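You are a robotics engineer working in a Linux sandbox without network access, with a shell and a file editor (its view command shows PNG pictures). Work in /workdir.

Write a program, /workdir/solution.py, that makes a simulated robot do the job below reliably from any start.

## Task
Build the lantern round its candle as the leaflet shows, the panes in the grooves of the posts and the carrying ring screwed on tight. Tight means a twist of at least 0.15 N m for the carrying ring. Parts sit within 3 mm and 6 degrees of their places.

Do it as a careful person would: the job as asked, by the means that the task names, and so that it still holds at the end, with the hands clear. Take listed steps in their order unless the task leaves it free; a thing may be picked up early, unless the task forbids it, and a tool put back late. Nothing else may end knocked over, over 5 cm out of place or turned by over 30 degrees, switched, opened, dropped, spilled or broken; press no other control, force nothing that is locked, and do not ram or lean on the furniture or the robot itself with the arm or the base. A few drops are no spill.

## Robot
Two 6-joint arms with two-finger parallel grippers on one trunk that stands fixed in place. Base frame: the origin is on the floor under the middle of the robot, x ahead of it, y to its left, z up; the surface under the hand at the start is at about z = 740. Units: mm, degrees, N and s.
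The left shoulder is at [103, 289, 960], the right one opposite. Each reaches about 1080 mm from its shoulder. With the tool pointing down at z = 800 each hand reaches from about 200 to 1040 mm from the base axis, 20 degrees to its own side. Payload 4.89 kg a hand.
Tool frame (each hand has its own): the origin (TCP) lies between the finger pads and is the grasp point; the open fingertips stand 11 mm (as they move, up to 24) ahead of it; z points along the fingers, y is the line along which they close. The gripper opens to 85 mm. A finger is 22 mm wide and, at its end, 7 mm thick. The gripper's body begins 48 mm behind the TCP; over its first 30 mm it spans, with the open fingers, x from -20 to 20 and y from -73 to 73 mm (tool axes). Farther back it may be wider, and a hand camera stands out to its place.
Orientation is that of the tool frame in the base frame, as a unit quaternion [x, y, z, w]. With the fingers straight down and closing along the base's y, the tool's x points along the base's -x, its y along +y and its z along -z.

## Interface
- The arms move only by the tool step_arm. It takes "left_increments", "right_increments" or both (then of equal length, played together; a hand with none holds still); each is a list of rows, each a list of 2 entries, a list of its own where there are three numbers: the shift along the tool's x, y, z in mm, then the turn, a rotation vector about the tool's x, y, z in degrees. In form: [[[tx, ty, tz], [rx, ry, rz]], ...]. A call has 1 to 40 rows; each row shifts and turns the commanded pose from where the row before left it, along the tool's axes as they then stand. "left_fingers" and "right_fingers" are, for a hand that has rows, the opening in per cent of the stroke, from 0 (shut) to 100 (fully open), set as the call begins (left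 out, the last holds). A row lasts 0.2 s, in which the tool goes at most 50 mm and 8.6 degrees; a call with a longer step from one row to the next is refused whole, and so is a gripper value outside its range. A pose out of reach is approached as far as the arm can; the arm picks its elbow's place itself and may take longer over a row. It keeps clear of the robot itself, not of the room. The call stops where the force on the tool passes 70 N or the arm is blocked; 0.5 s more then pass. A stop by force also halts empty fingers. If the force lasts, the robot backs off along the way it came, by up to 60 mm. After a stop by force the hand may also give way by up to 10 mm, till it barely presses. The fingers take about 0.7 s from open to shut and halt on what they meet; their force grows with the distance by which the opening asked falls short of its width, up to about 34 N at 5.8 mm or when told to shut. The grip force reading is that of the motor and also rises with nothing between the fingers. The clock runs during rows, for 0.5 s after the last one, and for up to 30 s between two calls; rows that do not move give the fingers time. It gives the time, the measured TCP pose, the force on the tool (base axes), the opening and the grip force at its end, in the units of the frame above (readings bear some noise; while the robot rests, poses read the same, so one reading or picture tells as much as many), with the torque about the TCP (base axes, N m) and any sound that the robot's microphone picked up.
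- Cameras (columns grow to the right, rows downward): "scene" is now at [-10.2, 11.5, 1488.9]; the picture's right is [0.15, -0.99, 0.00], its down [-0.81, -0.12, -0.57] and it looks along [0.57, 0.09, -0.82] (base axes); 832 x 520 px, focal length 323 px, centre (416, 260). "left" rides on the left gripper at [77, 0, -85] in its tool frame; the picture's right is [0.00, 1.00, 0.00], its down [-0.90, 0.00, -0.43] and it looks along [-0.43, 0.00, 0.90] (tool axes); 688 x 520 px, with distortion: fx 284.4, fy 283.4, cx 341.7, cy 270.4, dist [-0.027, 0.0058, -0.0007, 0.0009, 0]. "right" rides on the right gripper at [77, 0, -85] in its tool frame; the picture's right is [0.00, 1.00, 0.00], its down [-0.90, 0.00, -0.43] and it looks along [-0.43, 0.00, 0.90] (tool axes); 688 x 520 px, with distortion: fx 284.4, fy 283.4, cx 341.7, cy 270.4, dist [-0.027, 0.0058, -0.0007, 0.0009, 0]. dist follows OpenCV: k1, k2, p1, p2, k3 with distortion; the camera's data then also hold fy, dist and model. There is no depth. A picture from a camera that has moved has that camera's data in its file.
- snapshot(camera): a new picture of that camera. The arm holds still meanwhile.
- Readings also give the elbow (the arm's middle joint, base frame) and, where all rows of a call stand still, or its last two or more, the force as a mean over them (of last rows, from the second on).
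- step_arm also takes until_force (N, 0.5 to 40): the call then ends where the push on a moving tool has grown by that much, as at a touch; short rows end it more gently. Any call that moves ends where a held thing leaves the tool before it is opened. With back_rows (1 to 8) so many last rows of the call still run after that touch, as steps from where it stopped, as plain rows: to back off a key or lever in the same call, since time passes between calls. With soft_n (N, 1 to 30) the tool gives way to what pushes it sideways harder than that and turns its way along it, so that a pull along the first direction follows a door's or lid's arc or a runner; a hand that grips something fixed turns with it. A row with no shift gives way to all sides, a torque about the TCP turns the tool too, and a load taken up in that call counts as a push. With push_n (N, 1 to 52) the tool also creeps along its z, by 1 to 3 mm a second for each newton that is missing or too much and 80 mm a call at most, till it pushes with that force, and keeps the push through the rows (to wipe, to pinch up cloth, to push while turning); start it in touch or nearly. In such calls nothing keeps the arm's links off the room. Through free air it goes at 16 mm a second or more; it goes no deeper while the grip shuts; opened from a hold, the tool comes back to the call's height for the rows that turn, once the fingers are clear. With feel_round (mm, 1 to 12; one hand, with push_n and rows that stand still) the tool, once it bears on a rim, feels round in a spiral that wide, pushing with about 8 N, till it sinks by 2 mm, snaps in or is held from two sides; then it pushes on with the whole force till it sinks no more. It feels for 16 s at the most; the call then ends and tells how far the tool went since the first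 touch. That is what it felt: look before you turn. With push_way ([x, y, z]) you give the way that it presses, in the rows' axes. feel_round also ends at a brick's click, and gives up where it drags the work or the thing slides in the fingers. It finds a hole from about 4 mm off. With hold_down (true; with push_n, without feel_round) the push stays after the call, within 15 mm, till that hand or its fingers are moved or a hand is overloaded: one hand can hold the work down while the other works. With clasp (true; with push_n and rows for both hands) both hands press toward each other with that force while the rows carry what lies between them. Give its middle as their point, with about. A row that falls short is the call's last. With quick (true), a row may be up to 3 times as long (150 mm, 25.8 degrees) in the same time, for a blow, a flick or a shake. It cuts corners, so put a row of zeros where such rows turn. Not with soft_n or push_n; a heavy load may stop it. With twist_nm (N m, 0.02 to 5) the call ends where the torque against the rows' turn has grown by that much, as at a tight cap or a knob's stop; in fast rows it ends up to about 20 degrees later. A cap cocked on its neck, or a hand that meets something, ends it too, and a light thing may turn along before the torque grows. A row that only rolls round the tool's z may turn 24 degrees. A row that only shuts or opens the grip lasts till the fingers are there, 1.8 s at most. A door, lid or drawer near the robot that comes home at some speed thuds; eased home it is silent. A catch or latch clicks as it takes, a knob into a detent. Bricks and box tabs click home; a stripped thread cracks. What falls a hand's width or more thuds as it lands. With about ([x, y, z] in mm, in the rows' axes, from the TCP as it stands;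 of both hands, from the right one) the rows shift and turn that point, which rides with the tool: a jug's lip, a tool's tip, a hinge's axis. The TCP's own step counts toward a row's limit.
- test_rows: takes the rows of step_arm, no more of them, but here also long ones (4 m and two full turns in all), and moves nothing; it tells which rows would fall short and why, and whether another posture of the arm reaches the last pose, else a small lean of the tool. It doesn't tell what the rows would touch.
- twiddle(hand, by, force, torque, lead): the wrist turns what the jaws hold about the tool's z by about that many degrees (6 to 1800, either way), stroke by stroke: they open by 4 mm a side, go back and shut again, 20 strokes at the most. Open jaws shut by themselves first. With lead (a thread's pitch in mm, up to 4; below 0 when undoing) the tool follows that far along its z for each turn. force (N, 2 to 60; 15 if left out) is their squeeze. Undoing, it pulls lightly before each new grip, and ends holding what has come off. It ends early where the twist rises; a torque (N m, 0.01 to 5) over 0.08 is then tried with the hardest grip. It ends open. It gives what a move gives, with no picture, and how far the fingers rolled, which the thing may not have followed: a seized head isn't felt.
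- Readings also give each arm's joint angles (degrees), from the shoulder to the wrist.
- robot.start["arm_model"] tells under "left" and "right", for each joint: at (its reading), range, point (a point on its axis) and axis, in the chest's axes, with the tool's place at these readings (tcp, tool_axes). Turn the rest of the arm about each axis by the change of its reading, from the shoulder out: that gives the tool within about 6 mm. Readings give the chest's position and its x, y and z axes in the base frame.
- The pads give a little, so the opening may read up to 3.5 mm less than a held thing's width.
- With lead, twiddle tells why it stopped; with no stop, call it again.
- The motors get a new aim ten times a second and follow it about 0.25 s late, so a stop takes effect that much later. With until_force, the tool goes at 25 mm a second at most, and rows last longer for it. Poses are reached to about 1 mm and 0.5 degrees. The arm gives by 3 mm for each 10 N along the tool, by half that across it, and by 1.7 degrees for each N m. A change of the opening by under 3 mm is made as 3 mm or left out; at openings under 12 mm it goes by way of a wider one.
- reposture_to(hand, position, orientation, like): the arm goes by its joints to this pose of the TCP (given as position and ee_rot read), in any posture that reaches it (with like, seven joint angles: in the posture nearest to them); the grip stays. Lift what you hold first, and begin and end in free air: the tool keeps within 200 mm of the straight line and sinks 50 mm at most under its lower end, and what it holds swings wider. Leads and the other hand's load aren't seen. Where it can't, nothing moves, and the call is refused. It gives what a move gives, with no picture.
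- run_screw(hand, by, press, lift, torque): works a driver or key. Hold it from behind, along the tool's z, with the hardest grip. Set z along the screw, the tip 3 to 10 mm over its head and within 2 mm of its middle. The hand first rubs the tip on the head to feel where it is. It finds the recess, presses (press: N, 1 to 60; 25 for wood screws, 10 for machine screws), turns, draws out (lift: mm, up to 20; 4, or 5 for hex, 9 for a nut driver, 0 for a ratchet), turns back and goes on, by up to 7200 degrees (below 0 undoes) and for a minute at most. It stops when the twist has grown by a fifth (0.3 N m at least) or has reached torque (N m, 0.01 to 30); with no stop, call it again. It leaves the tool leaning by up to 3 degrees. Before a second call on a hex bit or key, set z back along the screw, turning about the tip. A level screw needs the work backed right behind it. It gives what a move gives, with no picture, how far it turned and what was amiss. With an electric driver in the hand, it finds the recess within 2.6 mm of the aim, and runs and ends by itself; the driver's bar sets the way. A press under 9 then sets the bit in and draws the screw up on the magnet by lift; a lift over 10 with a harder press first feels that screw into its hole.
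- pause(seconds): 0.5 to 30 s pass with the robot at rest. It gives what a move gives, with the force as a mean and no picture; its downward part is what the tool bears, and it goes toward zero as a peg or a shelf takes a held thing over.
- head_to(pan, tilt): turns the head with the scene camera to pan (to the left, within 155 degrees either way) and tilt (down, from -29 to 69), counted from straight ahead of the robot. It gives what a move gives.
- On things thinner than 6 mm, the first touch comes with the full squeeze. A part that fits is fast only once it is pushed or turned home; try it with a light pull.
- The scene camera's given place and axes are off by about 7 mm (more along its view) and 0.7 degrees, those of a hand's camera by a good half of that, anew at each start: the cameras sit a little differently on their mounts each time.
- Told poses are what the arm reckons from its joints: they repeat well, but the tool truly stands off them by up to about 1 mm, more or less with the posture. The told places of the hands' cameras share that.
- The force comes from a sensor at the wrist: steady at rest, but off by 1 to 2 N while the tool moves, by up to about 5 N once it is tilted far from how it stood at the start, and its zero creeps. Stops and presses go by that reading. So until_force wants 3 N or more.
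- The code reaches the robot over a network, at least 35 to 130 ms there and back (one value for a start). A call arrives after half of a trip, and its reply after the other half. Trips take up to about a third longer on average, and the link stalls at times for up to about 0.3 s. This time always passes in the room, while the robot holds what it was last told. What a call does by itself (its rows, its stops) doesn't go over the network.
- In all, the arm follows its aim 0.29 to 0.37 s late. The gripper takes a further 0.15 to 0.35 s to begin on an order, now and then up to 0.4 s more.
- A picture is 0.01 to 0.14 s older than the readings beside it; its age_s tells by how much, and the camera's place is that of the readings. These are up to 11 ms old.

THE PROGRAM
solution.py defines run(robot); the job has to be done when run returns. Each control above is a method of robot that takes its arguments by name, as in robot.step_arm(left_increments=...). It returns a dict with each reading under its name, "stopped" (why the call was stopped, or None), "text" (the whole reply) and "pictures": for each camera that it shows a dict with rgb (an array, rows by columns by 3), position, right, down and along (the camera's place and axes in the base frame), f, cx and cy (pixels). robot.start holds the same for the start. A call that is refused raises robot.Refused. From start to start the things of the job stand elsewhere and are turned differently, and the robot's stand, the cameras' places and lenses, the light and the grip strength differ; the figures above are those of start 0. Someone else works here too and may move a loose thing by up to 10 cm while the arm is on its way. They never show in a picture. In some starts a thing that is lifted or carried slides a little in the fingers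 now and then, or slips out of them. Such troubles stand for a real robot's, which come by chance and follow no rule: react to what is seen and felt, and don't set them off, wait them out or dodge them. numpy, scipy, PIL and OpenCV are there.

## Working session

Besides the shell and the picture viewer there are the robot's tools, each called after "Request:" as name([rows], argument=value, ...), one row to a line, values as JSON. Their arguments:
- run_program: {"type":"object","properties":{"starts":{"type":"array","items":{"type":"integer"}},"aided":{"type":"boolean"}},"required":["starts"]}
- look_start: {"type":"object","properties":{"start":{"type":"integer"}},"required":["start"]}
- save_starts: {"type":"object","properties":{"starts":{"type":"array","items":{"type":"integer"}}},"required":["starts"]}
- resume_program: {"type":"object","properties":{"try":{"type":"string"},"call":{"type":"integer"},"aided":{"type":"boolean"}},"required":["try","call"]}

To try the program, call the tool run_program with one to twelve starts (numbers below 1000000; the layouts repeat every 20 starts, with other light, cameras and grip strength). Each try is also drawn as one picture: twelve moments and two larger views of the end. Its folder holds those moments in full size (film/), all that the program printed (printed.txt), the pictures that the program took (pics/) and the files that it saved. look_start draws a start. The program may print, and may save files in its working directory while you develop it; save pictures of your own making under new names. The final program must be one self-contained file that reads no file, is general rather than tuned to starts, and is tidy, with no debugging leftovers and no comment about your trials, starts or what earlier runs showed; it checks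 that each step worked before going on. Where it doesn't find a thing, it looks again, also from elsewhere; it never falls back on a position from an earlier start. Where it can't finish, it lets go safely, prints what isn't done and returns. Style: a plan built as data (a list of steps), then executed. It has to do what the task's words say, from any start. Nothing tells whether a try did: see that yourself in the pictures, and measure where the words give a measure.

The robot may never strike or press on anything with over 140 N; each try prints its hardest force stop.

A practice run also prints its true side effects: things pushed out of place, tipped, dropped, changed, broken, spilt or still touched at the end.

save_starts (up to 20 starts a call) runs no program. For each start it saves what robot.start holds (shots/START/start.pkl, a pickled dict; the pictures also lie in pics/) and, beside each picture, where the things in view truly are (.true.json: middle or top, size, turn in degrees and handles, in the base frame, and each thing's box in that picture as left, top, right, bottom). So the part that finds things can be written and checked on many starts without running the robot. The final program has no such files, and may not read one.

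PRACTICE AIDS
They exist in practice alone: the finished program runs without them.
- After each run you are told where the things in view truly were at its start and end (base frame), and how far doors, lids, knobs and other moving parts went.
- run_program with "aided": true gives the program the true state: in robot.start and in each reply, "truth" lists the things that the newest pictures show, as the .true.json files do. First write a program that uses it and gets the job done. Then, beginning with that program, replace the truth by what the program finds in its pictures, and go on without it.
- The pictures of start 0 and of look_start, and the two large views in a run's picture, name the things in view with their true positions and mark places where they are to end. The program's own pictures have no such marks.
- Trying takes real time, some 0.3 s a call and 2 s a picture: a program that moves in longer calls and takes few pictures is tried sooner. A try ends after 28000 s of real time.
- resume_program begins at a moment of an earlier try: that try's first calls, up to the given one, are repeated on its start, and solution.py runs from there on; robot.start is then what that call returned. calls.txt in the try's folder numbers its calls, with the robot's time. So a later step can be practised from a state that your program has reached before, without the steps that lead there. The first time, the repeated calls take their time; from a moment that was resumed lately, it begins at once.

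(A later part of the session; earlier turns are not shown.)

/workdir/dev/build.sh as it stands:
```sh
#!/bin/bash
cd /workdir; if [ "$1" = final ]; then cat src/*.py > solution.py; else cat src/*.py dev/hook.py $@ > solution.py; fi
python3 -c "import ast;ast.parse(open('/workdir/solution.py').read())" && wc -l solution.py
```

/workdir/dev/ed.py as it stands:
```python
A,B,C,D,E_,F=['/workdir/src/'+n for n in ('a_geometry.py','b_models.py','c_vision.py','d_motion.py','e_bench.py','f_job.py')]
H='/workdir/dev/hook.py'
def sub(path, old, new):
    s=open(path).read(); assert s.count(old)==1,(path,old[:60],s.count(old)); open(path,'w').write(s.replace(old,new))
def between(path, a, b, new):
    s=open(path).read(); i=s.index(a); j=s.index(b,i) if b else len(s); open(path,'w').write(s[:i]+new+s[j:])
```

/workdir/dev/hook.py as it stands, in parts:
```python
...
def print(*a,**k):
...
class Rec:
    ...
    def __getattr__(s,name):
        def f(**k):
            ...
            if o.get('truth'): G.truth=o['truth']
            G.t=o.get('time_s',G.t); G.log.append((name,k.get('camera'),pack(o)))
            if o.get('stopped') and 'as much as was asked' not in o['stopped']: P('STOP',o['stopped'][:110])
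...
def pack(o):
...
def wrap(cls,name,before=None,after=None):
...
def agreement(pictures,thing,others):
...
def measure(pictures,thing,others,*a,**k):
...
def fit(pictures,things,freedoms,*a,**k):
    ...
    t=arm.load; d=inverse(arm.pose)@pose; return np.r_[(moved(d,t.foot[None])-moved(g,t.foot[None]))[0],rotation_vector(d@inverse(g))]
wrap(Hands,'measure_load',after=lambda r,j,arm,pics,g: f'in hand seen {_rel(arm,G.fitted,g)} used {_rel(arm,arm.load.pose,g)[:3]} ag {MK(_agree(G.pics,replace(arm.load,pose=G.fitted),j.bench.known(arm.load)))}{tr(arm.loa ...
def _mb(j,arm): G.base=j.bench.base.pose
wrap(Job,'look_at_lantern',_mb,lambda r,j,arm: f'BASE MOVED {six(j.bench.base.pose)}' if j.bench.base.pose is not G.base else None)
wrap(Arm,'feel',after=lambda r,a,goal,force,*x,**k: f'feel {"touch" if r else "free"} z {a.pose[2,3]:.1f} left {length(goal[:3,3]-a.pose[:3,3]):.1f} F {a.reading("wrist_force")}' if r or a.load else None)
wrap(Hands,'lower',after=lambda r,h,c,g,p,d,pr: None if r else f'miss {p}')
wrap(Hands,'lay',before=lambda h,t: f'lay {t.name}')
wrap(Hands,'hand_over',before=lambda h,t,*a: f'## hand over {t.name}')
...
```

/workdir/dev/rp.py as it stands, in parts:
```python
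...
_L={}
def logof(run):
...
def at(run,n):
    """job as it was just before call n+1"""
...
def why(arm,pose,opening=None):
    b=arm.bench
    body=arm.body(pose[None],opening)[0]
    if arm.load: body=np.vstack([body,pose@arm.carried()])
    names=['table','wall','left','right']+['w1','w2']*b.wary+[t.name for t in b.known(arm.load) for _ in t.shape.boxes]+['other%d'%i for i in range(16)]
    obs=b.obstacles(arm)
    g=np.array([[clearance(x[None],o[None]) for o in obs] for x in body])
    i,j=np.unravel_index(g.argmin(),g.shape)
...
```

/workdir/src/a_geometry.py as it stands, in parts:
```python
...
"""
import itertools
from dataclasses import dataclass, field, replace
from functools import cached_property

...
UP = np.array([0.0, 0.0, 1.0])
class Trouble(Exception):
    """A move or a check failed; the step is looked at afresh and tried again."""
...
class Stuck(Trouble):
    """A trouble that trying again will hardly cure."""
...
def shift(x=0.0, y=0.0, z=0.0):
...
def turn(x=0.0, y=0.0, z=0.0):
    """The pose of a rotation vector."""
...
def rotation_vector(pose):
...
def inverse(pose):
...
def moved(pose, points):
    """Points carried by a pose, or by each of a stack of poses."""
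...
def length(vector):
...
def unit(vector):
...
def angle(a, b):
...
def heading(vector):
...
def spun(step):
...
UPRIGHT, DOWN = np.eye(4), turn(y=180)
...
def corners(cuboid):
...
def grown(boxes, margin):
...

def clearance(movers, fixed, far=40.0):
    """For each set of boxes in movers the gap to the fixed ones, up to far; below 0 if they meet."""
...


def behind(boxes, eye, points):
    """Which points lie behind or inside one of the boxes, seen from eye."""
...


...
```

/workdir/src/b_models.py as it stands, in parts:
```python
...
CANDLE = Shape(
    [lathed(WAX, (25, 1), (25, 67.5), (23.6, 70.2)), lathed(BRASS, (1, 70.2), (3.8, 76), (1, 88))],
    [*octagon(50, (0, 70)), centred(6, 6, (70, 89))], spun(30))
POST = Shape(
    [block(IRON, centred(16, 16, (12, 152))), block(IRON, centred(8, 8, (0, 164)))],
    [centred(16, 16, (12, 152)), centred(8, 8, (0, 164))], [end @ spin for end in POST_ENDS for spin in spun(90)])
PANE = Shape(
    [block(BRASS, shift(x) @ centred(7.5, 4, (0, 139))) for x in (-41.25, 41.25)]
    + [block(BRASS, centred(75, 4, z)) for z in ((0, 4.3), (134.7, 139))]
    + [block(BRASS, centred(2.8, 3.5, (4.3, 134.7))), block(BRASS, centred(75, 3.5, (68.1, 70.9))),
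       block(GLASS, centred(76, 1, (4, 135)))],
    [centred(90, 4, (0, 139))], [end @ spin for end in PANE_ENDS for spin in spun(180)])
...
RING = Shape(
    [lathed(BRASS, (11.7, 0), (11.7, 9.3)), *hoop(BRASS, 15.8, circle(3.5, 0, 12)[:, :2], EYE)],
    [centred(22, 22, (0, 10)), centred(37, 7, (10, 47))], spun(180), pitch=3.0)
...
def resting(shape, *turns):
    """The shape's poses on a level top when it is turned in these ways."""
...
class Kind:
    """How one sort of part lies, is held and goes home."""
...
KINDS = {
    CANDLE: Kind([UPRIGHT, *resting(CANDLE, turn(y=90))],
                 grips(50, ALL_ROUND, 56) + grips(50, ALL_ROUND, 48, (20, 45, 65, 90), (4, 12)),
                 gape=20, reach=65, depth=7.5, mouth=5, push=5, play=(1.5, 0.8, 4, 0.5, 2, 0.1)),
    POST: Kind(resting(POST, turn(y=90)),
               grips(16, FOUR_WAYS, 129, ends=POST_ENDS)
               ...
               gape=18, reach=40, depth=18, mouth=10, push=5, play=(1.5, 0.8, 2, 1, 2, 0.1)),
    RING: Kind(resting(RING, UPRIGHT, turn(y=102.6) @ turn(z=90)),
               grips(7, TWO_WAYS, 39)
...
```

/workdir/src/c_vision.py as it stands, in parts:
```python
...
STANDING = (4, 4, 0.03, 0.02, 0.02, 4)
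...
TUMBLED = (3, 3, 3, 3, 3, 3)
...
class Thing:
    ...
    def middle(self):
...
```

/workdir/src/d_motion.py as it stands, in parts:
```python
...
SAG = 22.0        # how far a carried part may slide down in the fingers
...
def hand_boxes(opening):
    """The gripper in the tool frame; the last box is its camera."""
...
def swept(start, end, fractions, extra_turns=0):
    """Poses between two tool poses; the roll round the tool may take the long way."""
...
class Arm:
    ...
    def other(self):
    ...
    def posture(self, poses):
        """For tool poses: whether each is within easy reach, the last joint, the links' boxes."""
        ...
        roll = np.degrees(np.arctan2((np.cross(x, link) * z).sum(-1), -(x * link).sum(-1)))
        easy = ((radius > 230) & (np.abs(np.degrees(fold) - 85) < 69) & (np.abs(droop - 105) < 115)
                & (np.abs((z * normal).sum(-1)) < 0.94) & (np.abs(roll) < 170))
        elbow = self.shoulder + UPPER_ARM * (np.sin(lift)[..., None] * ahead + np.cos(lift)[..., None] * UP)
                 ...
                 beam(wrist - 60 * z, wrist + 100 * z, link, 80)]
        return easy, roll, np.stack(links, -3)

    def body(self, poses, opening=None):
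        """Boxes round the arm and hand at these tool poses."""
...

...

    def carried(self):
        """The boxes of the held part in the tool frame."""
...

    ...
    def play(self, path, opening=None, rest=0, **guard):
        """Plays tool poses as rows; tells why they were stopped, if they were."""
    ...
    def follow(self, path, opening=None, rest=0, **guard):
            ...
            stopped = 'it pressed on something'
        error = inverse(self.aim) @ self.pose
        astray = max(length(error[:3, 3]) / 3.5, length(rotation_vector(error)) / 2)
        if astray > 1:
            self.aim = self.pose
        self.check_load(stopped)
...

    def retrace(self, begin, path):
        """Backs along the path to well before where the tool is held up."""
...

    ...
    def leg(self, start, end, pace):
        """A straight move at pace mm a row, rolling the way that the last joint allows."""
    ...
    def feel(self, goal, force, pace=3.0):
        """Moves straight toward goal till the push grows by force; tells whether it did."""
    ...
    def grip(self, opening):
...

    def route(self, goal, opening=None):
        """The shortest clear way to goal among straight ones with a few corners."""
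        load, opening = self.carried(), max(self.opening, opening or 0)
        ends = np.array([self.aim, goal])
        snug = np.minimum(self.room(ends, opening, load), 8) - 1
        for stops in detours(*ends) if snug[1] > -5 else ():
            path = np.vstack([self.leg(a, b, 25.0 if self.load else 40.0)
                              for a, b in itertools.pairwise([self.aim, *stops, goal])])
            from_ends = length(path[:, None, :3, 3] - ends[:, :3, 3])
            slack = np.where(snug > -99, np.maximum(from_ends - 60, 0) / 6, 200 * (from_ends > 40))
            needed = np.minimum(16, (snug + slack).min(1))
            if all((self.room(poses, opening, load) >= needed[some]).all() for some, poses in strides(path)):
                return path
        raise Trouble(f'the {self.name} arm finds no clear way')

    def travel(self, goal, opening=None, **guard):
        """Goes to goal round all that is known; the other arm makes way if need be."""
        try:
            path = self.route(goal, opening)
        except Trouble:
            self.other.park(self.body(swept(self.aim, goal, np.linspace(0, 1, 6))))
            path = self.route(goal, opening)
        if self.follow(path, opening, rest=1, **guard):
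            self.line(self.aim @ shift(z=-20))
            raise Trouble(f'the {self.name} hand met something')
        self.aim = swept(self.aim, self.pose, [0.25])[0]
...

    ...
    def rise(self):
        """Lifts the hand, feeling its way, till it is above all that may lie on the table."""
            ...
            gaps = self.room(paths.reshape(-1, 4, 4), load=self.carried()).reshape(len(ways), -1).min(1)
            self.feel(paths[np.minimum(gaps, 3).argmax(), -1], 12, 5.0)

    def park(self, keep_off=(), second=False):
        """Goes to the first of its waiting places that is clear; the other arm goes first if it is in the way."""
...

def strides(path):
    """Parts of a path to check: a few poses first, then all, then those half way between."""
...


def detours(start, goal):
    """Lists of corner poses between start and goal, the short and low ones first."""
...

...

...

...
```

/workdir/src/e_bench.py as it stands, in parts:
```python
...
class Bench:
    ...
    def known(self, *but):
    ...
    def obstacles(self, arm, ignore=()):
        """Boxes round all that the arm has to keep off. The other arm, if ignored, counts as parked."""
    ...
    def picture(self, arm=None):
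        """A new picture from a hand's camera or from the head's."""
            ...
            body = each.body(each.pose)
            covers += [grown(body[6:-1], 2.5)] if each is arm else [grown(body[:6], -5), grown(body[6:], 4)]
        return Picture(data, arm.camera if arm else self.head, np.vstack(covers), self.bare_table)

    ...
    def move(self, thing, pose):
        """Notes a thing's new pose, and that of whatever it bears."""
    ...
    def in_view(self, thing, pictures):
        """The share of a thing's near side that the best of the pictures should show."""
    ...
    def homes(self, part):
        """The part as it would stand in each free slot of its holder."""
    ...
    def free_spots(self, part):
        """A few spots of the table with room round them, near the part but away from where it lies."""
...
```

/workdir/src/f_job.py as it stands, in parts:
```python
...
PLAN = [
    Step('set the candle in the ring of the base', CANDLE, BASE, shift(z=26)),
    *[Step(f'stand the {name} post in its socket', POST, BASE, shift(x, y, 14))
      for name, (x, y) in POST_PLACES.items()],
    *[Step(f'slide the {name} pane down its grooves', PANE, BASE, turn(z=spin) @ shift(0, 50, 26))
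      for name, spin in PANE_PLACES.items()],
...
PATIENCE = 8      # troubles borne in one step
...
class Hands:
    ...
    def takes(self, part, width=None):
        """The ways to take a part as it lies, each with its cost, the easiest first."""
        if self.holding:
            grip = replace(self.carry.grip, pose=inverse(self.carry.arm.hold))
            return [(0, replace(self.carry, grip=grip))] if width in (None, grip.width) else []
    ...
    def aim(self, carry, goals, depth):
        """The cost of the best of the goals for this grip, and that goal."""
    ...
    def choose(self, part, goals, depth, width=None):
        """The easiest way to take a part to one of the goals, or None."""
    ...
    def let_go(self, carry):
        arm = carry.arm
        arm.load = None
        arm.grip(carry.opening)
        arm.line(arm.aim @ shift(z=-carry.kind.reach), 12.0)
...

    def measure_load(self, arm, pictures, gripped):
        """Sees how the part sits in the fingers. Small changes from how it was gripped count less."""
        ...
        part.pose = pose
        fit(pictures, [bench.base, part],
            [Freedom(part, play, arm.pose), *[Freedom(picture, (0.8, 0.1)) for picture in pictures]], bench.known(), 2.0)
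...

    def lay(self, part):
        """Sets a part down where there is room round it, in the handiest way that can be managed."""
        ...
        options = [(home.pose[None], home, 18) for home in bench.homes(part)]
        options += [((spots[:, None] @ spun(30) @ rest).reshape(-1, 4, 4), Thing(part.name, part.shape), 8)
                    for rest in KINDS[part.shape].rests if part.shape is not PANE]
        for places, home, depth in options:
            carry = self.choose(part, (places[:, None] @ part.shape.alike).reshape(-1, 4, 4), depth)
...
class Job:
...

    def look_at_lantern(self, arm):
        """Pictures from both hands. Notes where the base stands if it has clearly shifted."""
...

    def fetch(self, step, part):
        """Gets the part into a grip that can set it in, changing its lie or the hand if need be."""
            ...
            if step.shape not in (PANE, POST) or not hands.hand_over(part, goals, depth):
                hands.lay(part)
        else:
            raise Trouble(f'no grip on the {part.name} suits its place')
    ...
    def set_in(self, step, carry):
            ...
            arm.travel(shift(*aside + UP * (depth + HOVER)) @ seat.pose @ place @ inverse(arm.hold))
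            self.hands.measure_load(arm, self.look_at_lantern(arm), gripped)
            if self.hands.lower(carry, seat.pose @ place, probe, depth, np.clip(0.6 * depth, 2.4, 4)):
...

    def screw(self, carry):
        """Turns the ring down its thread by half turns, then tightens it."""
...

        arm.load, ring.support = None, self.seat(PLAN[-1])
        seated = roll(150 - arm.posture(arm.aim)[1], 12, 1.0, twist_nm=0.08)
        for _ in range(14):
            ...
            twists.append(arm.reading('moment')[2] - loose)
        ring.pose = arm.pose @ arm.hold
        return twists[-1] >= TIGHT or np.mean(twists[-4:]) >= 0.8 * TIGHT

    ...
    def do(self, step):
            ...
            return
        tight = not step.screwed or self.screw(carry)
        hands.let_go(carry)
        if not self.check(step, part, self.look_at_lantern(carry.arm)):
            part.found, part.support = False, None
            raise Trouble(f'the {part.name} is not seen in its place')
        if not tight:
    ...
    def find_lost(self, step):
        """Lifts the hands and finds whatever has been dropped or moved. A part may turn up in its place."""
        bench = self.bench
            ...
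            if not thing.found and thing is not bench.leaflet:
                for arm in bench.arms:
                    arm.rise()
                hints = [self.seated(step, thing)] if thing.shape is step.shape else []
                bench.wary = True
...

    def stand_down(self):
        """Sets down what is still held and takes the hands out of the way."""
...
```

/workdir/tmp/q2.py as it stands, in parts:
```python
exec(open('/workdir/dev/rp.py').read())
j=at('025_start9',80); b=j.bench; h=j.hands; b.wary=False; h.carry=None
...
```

```bash
cd /workdir && cat > tmp/e.py <<'E'
exec(open('/workdir/dev/ed.py').read())
between(A,"def clearance(","def behind(",'''def separations(movers, fixed, far=40.0):
    """The gap, up to far, between each moving box and each fixed one; below 0 where they meet."""
    a, b = np.reshape(movers, (-1, 4, 4)), np.reshape(fixed, (-1, 4, 4))
    spans = np.abs(a[:, None, :3, :3]).sum(-1) + np.abs(b[None, :, :3, :3]).sum(-1)
    apart = a[:, None, :3, 3] - b[None, :, :3, 3]
    i, j = np.nonzero((np.abs(apart) - spans).max(-1) < far)
    edges = np.concatenate([a[i, :3, :3], b[j, :3, :3]], 2)
    faces = unit(edges.transpose(0, 2, 1))
    crossed = np.cross(faces[:, :3, None], faces[:, None, 3:]).reshape(-1, 9, 3)
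    crossed = np.where(length(crossed)[..., None] > 1e-3, unit(crossed), faces[:, :1])
    axes = np.concatenate([faces, crossed], 1)
    gaps = np.full((len(a), len(b)), float(far))
    gaps[i, j] = (np.abs(axes @ apart[i, j, :, None])[..., 0] - np.abs(axes @ edges).sum(-1)).max(1)
    return np.minimum(gaps, far).reshape(*np.shape(movers)[:-2], len(b))


def clearance(movers, fixed, far=40.0):
    """For each set of boxes in movers its least gap to the fixed ones."""
    return separations(movers, fixed, far).min((-2, -1))


''')
sub(D,'''        easy = ((radius > 230) & (np.abs(np.degrees(fold) - 85) < 69) & (np.abs(droop - 105) < 115)
                & (np.abs((z * normal).sum(-1)) < 0.94) & (np.abs(roll) < 170))''','''        easy = ((radius > 230) & (self.side * np.degrees(swing) > -55) & (np.degrees(lift) < 70)
                & (np.abs(np.degrees(fold) - 90) < 64) & (np.abs(droop - 105) < 115)
                & (np.abs((z * normal).sum(-1)) < 0.9) & (np.abs(roll) < 170))''')
sub(D,"        return easy, roll, np.stack(links, -3)","        return easy, roll, grown(np.stack(links, -3), 8)")
between(D,"    def body(self","    def carried(",'''    def body(self, poses, opening=None, load=None):
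        """Boxes round the arm and hand at these tool poses, and round a load, also as it would hang lower."""
        boxes = [self.posture(poses)[2], poses[..., None, :, :] @ hand_boxes(self.opening if opening is None else opening)]
        if load is not None:
            boxes += [shift(z=-sag) @ poses[..., None, :, :] @ load for sag in (0, SAG)]
        return np.concatenate(boxes, -3)

    def room(self, poses, opening=None, load=None, ignore=(), keep_off=()):
        """The clearance of the arm at each pose; -99 out of reach."""
        easy = self.posture(poses)[0]
        gaps = np.full(len(poses), -99.0)
        if easy.any():
            movers = self.body(poses[easy], opening, load)
            fixed = np.vstack([self.bench.obstacles(self, ignore), np.reshape(keep_off, (-1, 4, 4))])
            gaps[easy] = np.concatenate([clearance(movers[k:k + 200], fixed) for k in range(0, len(movers), 200)])
        return gaps

''')
between(D,"    def route(self","    def travel(",'''    def route(self, goal, opening=None):
        """The shortest clear way to goal among straight ones with a few corners.

        Near the ends each piece of the arm may be as close to each obstacle as it is there.
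        """
        load, opening, fixed = self.carried(), max(self.opening, opening or 0), self.bench.obstacles(self)
        ends = self.body(np.array([self.aim, goal]), opening, load)
        snug = np.minimum(separations(ends, fixed), 8) - 1
        strained = not self.posture(self.aim)[0]

        def clear(poses):
            boxes = self.body(poses, opening, load)
            away = np.maximum(length(boxes[:, None, :, :3, 3] - ends[:, :, :3, 3]) - 60, 0)
            return ((self.posture(poses)[0] | strained & (away[:, 0].max(1) == 0)).all()
                    and (separations(boxes, fixed) >= np.minimum(16, (snug + away[..., None] / 6).min(1))).all())

        for stops in detours(self.aim, goal) if snug[1].min() > -5 and self.posture(goal)[0] else ():
            path = np.vstack([self.leg(a, b, 25.0 if self.load else 40.0)
                              for a, b in itertools.pairwise([self.aim, *stops, goal])])
            if clear(path[2::5]) and clear(path) and clear(
                    np.array([swept(a, b, [0.5])[0] for a, b in itertools.pairwise(path)])):
                return path
        raise Trouble(f'the {self.name} arm finds no clear way')

''')
between(D,"def strides(","def detours(","")
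sub(D,"            self.feel(paths[np.minimum(gaps, 3).argmax(), -1], 12, 5.0)","            with suppress(Trouble):\n                self.feel(paths[np.minimum(gaps, 3).argmax(), -1], 12, 5.0)")
sub(A,"import itertools\n","import itertools\nfrom contextlib import suppress\n")
sub(E_,"[grown(body[:6], -5), grown(body[6:], 4)]","[grown(body[:6], -13), grown(body[6:], 4)]")
# rests point their tops at the robot
sub(B,"CANDLE: Kind([UPRIGHT, *resting(CANDLE, turn(y=90))]","CANDLE: Kind([UPRIGHT, *resting(CANDLE, turn(y=-90))]")
sub(B,"resting(POST, turn(y=90))","resting(POST, turn(y=-90))")
sub(B,"turn(y=102.6) @ turn(z=90)","turn(y=-102.6) @ turn(z=90)")
between(F,"        options += [((spots","        for places, home, depth",'''        for rest in KINDS[part.shape].rests if part.shape is not PANE else ():
            turns = spun(30) @ rest
            handy = turns[np.abs(turns[:, 1, 2]) <= -turns[:, 0, 2] + 0.01]    # upright, or its top toward the robot
            options.append(((spots[:, None] @ handy).reshape(-1, 4, 4), Thing(part.name, part.shape), 8))
''')
sub(F,"def measure_load(self, arm, pictures, gripped):","def measure_load(self, arm, pictures, gripped, landmarks=()):")
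sub(F,"fit(pictures, [bench.base, part],","fit(pictures, [*landmarks, part],")
between(F,"    def look_at_lantern(","    def fetch(",'''    def look_at_lantern(self, arm, seat):
        """Pictures from both hands. Notes where the lantern stands if the seat has clearly shifted."""
        bench, base = self.bench, self.bench.base
        pictures, others = [bench.picture(arm), bench.picture(arm.other)], bench.known(seat)
        stays = agreement(pictures, seat, others)
        if stays.worst < 0.8 and bench.in_view(seat, pictures) > 0.15:
            pose, marks = measure(pictures, seat, others, STANDING, shift(*seat.middle))
            if max(marks.worst, stays.worst) < 0.45:
                base.found = False
                raise Trouble('the lantern is not where it was seen')
            way = length(moved(pose, seat.shape.points) - moved(seat.pose, seat.shape.points)).max()
            if marks.merit > 1.2 * stays.merit and way > 1.8:
                bench.move(base, pose @ inverse(seat.pose) @ base.pose)
        return pictures

''')
sub(F,"self.hands.measure_load(arm, self.look_at_lantern(arm), gripped)","self.hands.measure_load(arm, self.look_at_lantern(arm, seat), gripped, [seat])")
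sub(F,'''        arm.load, ring.support = None, self.seat(PLAN[-1])
''','''        arm.load = None
''')
sub(F,"    def screw(self, carry):","    def screw(self, carry, seat):")
sub(F,"        ring.pose = arm.pose @ arm.hold\n","        ring.pose, ring.support, ring.slack = arm.pose @ arm.hold, seat if seated else None, TUMBLED\n")
sub(F,"or self.screw(carry)","or self.screw(carry, seat)")
sub(F,'''self.look_at_lantern(carry.arm)):
            part.found, part.support = False, None
''','''self.look_at_lantern(carry.arm, seat)):
            part.found = part.support is seat
''')
sub(F,'''                for arm in bench.arms:
                    arm.rise()
                hints''','''                hints''')
sub(F,'"""Lifts the hands and finds whatever','"""Finds whatever')
between(F,"    def stand_down(",None,'''    def persist(self, action, *arguments):
        """Tries an action till it works or the patience is used up; tells whether it worked."""
        patience = PATIENCE
        while patience > 0:
            try:
                action(*arguments)
                return True
            except Trouble as trouble:
                print(f'Trouble: {trouble}')
                patience -= trouble.weight
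                for arm in self.bench.arms:
                    arm.rise()
        return False

    def stand_down(self):
        """Sets down what is still held and takes the hands out of the way."""
        if self.hands.holding:
            self.persist(self.hands.lay, self.hands.carry.part)
        for arm in self.bench.arms:
            self.persist(arm.park)


def run(robot):
    job = Job(robot)
    if job.persist(job.bench.survey):
        execute(job)


def execute(job):
    for step in PLAN:
        if not job.persist(job.do, step):
            break
    job.stand_down()
    undone = [step.title for step in PLAN if step not in job.placed]
    print('Not done: ' + '; '.join(undone) if undone else 'The lantern is built.')
''')
sub(H,"def _mb(j,arm):","def _mb(j,arm,seat):")
sub(H,"lambda r,j,arm: f'BASE","lambda r,j,arm,seat: f'BASE")
sub(H,"after=lambda r,j,arm,pics,g: f'in hand","after=lambda r,j,arm,pics,g,*x: f'in hand")
sub(H,"G.log.append((name,k.get('camera'),pack(o)))","G.log.append((name,k.get('camera'),pack(o),k))")
sub('/workdir/dev/rp.py',"""    body=arm.body(pose[None],opening)[0]
    if arm.load: body=np.vstack([body,pose@arm.carried()])""","    body=arm.body(pose[None],opening,arm.carried())[0]")
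sub('/workdir/dev/rp.py',"g=np.array([[clearance(x[None],o[None]) for o in obs] for x in body])","g=separations(body,obs)")
E
python3 tmp/e.py && dev/build.sh && cat > tmp/q.py <<'E'
exec(open('/workdir/dev/rp.py').read())
import time
log,st=logof('027_start15'); print(log[402][2]['right_position'] if len(log)>402 else None, log[401][2]['time_s']-log[400][2]['time_s'])
# ring: which lays are on offer at the beginning of the ring step
for s in (0,1,2,5,8,10,12,15,16,17,18,19):
    r=f'027_start{s}'
    txt=open(f'runs/{r}/dev.txt').read()
    n=int([l for l in txt.splitlines() if '== screw' in l][0][1:4])
    j=at(r,n); b=j.bench; h=j.hands; part=[t for t in b.things if t.shape is RING][0]
    out=f'{s:2d} {part.middle.round()} head {heading(part.pose[:3,2]):4.0f}'
    t0=time.time()
    for k in range(4):
        spots=b.free_spots(part); carry=None
        for i,rest in enumerate(KINDS[RING].rests):
            turns = spun(30) @ rest
            handy = turns[np.abs(turns[:, 1, 2]) <= -turns[:, 0, 2] + 0.01]
            places=(spots[:, None] @ handy).reshape(-1, 4, 4)
            carry=h.choose(part,(places[:, None] @ part.shape.alike).reshape(-1, 4, 4),8)
            if carry: break
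        if not carry: out+=' STUCK'; break
        part.pose=carry.goal
        out+=f' | {carry.arm.name} {carry.grip.cost:.0f} {"stand" if i==0 else "flat"} {part.middle[:2].round()}'
        if i==0: break
    print(out,round(time.time()-t0)); _L.clear()
E
python3 tmp/q.py
```

```text
1970 solution.py
[400.1, -520.2, 1120.6] 5.0
 0 [522. -20. 749.] head   45 | right 474 flat [531. -95.] | right 440 flat [ 442. -113.] | right 356 stand [ 358. -192.] 2
 1 [ 379. -260.  749.] head   35 | right 336 stand [ 414. -194.] 1
 2 [ 390. -132.  749.] head -171 | right 440 flat [ 394. -186.] | right 440 flat [ 439. -252.] | right 440 flat [ 417. -318.] | right 440 flat [ 376. -239.] 2
 5 [ 325. -331.  749.] head  -22 | right 390 flat [ 416. -286.] | right 440 flat [ 447. -240.] | right 440 flat [ 459. -194.] | right 356 stand [ 397. -247.] 2
 8 [525. -55. 750.] head  101 | right 336 stand [ 497. -153.] 1
10 [327.  76. 749.] head   15 | left 336 stand [469. 473.] 1
12 [ 333. -135.  749.] head -122 | right 440 flat [ 451. -270.] | right 440 flat [ 461. -319.] | right 440 flat [ 495. -333.] | right 440 flat [ 447. -283.] 2
15 [470. -17. 749.] head  108 | right 474 flat [479. -69.] | right 336 stand [ 399. -135.] 1
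16 [676. -74. 750.] head -143 | right 336 stand [ 497. -181.] 1
17 [ 405. -213.  748.] head -149 | right 440 flat [ 447. -293.] | right 440 flat [ 478. -275.] | right 440 flat [ 454. -352.] | right 440 flat [ 483. -364.] 2
18 [ 503. -412.  750.] head  177 | right 440 flat [ 559. -373.] | right 356 stand [ 518. -421.] 1
19 [ 374. -112.  749.] head -158 | right 440 flat [ 436. -166.] | right 356 stand [ 375. -305.] 1
```

```bash
cd /workdir && cat > tmp/q.py <<'E'
exec(open('/workdir/dev/rp.py').read())
r='027_start2'
txt=open(f'runs/{r}/dev.txt').read()
n=int([l for l in txt.splitlines() if '== screw' in l][0][1:4])
j=at(r,n); b=j.bench; h=j.hands; part=[t for t in b.things if t.shape is RING][0]
rest=KINDS[RING].rests[1]
arm=b.arms[1]
print('tilts',sorted({(round(angle((rest@g.pose)[:3,2],-UP)),round(angle(g.pose[:3,2],-UP)),round((rest@g.pose)[2,0],1),g.cost) for g in KINDS[RING].grips if g.width==38})[:40])
for x,y in ((380,-250),(480,-250),(580,-250),(380,-400),(480,-400)):
    row=[]
    for hd in range(-180,180,30):
        part.pose=shift(x,y,b.level)@turn(z=hd+180)@rest
        places=(shift(x,y,b.level)@spun(30))
        c=h.choose(part,places,8)
        row.append(f'{hd}:'+(f'{c.arm.name[0]}{c.grip.cost:.0f}' if c else '-'))
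    print(x,y,*row)
part.pose=shift(440,-300,b.level)@rest
for g in KINDS[RING].grips:
    t=part.pose@g.pose
    if g.width==38 and 20<angle(t[:3,2],-UP)<60 and g.cost in (336,356,348,368): print(g.cost,round(angle(t[:3,2],-UP)),round(t[2,0],1),why(arm,t,38),'|',why(arm,t@shift(z=-50),54))
E
python3 tmp/q.py
```

```text
tilts [(0, 103, np.float64(-0.0), 416.0), (0, 103, np.float64(-0.0), 428.0), (0, 103, np.float64(-0.0), 440.0), (13, 90, np.float64(-0.2), 390.0), (13, 90, np.float64(-0.2), 402.0), (13, 90, np.float64(-0.2), 414.0), (13, 90, np.float64(0.2), 390.0), (13, 90, np.float64(0.2), 402.0), (13, 90, np.float64(0.2), 414.0), (17, 120, np.float64(-0.3), 450.0), (17, 120, np.float64(-0.3), 462.0), (17, 120, np.float64(-0.3), 474.0), (17, 120, np.float64(0.3), 450.0), (17, 120, np.float64(0.3), 462.0), (17, 120, np.float64(0.3), 474.0), (25, 78, np.float64(-0.4), 366.0), (25, 78, np.float64(-0.4), 378.0), (25, 78, np.float64(-0.4), 390.0), (25, 78, np.float64(0.4), 366.0), (25, 78, np.float64(0.4), 378.0), (25, 78, np.float64(0.4), 390.0), (35, 138, np.float64(-0.6), 486.0), (35, 138, np.float64(-0.6), 498.0), (35, 138, np.float64(-0.6), 510.0), (35, 138, np.float64(0.6), 486.0), (35, 138, np.float64(0.6), 498.0), (35, 138, np.float64(0.6), 510.0), (36, 67, np.float64(-0.6), 344.0), (36, 67, np.float64(-0.6), 356.0), (36, 67, np.float64(-0.6), 368.0), (36, 67, np.float64(0.6), 344.0), (36, 67, np.float64(0.6), 356.0), (36, 67, np.float64(0.6), 368.0), (46, 57, np.float64(-0.7), 324.0), (46, 57, np.float64(-0.7), 336.0), (46, 57, np.float64(-0.7), 348.0), (46, 57, np.float64(0.7), 324.0), (46, 57, np.float64(0.7), 336.0), (46, 57, np.float64(0.7), 348.0), (119, 138, np.float64(-0.9), 486.0)]
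380 -250 -180:- -150:- -120:- -90:r336 -60:r336 -30:r336 0:- 30:r356 60:- 90:r356 120:r336 150:-
480 -250 -180:- -150:- -120:r356 -90:r356 -60:- -30:- 0:- 30:r336 60:- 90:- 120:- 150:r336
580 -250 -180:- -150:- -120:- -90:- -60:- -30:- 0:- 30:- 60:- 90:- 120:- 150:-
380 -400 -180:- -150:- -120:- -90:r336 -60:r336 -30:- 0:r356 30:r336 60:r336 90:r336 120:- 150:-
480 -400 -180:- -150:- -120:r336 -90:r336 -60:r336 -30:- 0:- 30:- 60:r336 90:r336 120:r336 150:-
336.0 46 0.7 easy False roll 177 gap 0.5 box 6 carrying ring | easy False roll 176 gap 36.0 box 6 carrying ring
348.0 46 0.7 easy False roll 177 gap 0.5 box 6 carrying ring | easy False roll 176 gap 37.0 box 6 carrying ring
356.0 36 0.6 easy False roll 177 gap 0.5 box 6 carrying ring | easy False roll 176 gap 39.5 box 6 carrying ring
368.0 36 0.6 easy False roll 177 gap 0.5 box 6 carrying ring | easy False roll 176 gap 40.0 box 0 table
336.0 46 -0.7 easy False roll -3 gap 0.5 box 9 carrying ring | easy False roll -4 gap 36.0 box 6 carrying ring
348.0 46 -0.7 easy False roll -3 gap 0.5 box 9 carrying ring | easy False roll -4 gap 37.0 box 6 carrying ring
356.0 36 -0.6 easy False roll -3 gap 0.5 box 9 carrying ring | easy False roll -4 gap 39.5 box 9 carrying ring
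368.0 36 -0.6 easy False roll -3 gap 0.5 box 9 carrying ring | easy False roll -4 gap 40.0 box 0 table
```

```bash
cd /workdir && cat > tmp/e.py <<'E'
exec(open('/workdir/dev/ed.py').read())
sub(F,"        if self.holding:\n            grip = replace","        if self.holding and self.carry.part is part:\n            grip = replace")
between(F,"    def lay(self","        arm = carry.arm\n        arm.other.park()",'''    def rests(self, part, goals):
        """Where a part can be set down, the handiest first: poses, how it rests there, and the straight way in.

        A part that has to lie is laid so that it can next be stood up or taken to the goals.
        """
        for home in self.bench.homes(part):
            yield home.pose[None], home, 18
        spots, loose = (self.bench.free_spots(part)[:, None] @ spun(30)).reshape(-1, 4, 4), Thing(part.name, part.shape)
        for rest in KINDS[part.shape].rests if part.shape is not PANE else ():
            places = spots @ rest
            if rest[2, 2] < 0.9 and goals is not None:
                yield places[[bool(self.choose(replace(part, pose=place), goals, 8)) for place in places]], loose, 8
            yield places, loose, 8
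            goals = places

    def lay(self, part, goals=None):
        """Sets a part down where there is room round it, in the handiest way that can be managed."""
        bench = self.bench
        for places, home, depth in self.rests(part, goals):
            carry = len(places) and self.choose(part, (places[:, None] @ part.shape.alike).reshape(-1, 4, 4), depth)
            if carry:
                break
        else:
            raise Stuck(f'the {part.name} cannot be reached where it lies')
''')
sub(F,"                hands.lay(part)\n","                hands.lay(part, goals)\n")
sub(H,"wrap(Hands,'lay',before=lambda h,t:","wrap(Hands,'lay',before=lambda h,t,*a:")
E
python3 tmp/e.py && dev/build.sh && cat > tmp/q.py <<'E'
exec(open('/workdir/dev/rp.py').read())
import time
for s in (0,1,2,5,8,10,12,15,16,17,18,19):
    r=f'027_start{s}'
    txt=open(f'runs/{r}/dev.txt').read()
    n=int([l for l in txt.splitlines() if '== screw' in l][0][1:4])
    j=at(r,n); b=j.bench; h=j.hands; part=[t for t in b.things if t.shape is RING][0]
    out=f'{s:2d} {part.middle.round()} head {heading(part.pose[:3,2]):4.0f}'
    t0=time.time()
    for k in range(4):
        carry=None
        for places,home,depth in h.rests(part,j.places(PLAN[-1])[::8]):
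            carry=len(places) and h.choose(part,(places[:, None] @ part.shape.alike).reshape(-1, 4, 4),8)
            if carry: break
        if not carry: out+=' STUCK'; break
        part.pose=carry.goal; up=part.pose[2,2]>.9
        out+=f' | {carry.arm.name} {carry.grip.cost:.0f} {"stand" if up else "flat %d"%heading(part.pose[:3,2])} {part.middle[:2].round()}'
        if up: break
    print(out,round(time.time()-t0)); _L.clear()
E
python3 tmp/q.py
```

```text
1979 solution.py
 0 [522. -20. 749.] head   45 | right 474 flat 0 [ 471. -134.] | right 356 stand [ 358. -110.] 22
 1 [ 379. -260.  749.] head   35 | right 348 stand [ 409. -192.] 0
 2 [ 390. -132.  749.] head -171 | right 440 flat 149 [ 371. -227.] | right 336 stand [ 422. -240.] 21
 5 [ 325. -331.  749.] head  -22 | right 368 flat 0 [ 394. -425.] | right 356 stand [ 348. -378.] 19
 8 [525. -55. 750.] head  101 | right 336 stand [ 518. -113.] 0
10 [327.  76. 749.] head   15 | left 336 stand [500. 450.] 0
12 [ 333. -135.  749.] head -122 | right 440 flat 149 [ 368. -236.] | right 336 stand [ 375. -328.] 16
15 [470. -17. 749.] head  108 | right 474 flat 0 [ 486. -111.] | right 336 stand [ 469. -174.] 22
16 [676. -74. 750.] head -143 | right 336 stand [ 551. -196.] 0
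17 [ 405. -213.  748.] head -149 | right 440 flat 149 [ 443. -293.] | right 356 stand [ 494. -381.] 19
18 [ 503. -412.  750.] head  177 | right 440 flat 149 [ 493. -347.] | right 356 stand [ 488. -397.] 23
19 [ 374. -112.  749.] head -158 | right 440 flat 180 [ 444. -174.] | right 356 stand [ 361. -218.] 26
```

```bash
cd /workdir && cat > tmp/e.py <<'E'
exec(open('/workdir/dev/ed.py').read())
sub(D,'''        error = inverse(self.aim) @ self.pose
        astray = max(length(error[:3, 3]) / 3.5, length(rotation_vector(error)) / 2)
        if astray > 1:
''','''        if not stopped and self.astray() > 1:
            self.play(self.aim[None], rest=3)
        astray = self.astray()
        if astray > 1:
''')
sub(D,"    def retrace(self",'''    def astray(self):
        """How far the tool is off its aim; up to 1 is usual."""
        error = inverse(self.aim) @ self.pose
        return max(length(error[:3, 3]) / 3.5, length(rotation_vector(error)) / 2)

    def retrace(self''')
E
python3 tmp/e.py && dev/build.sh
```

```text
1985 solution.py
```

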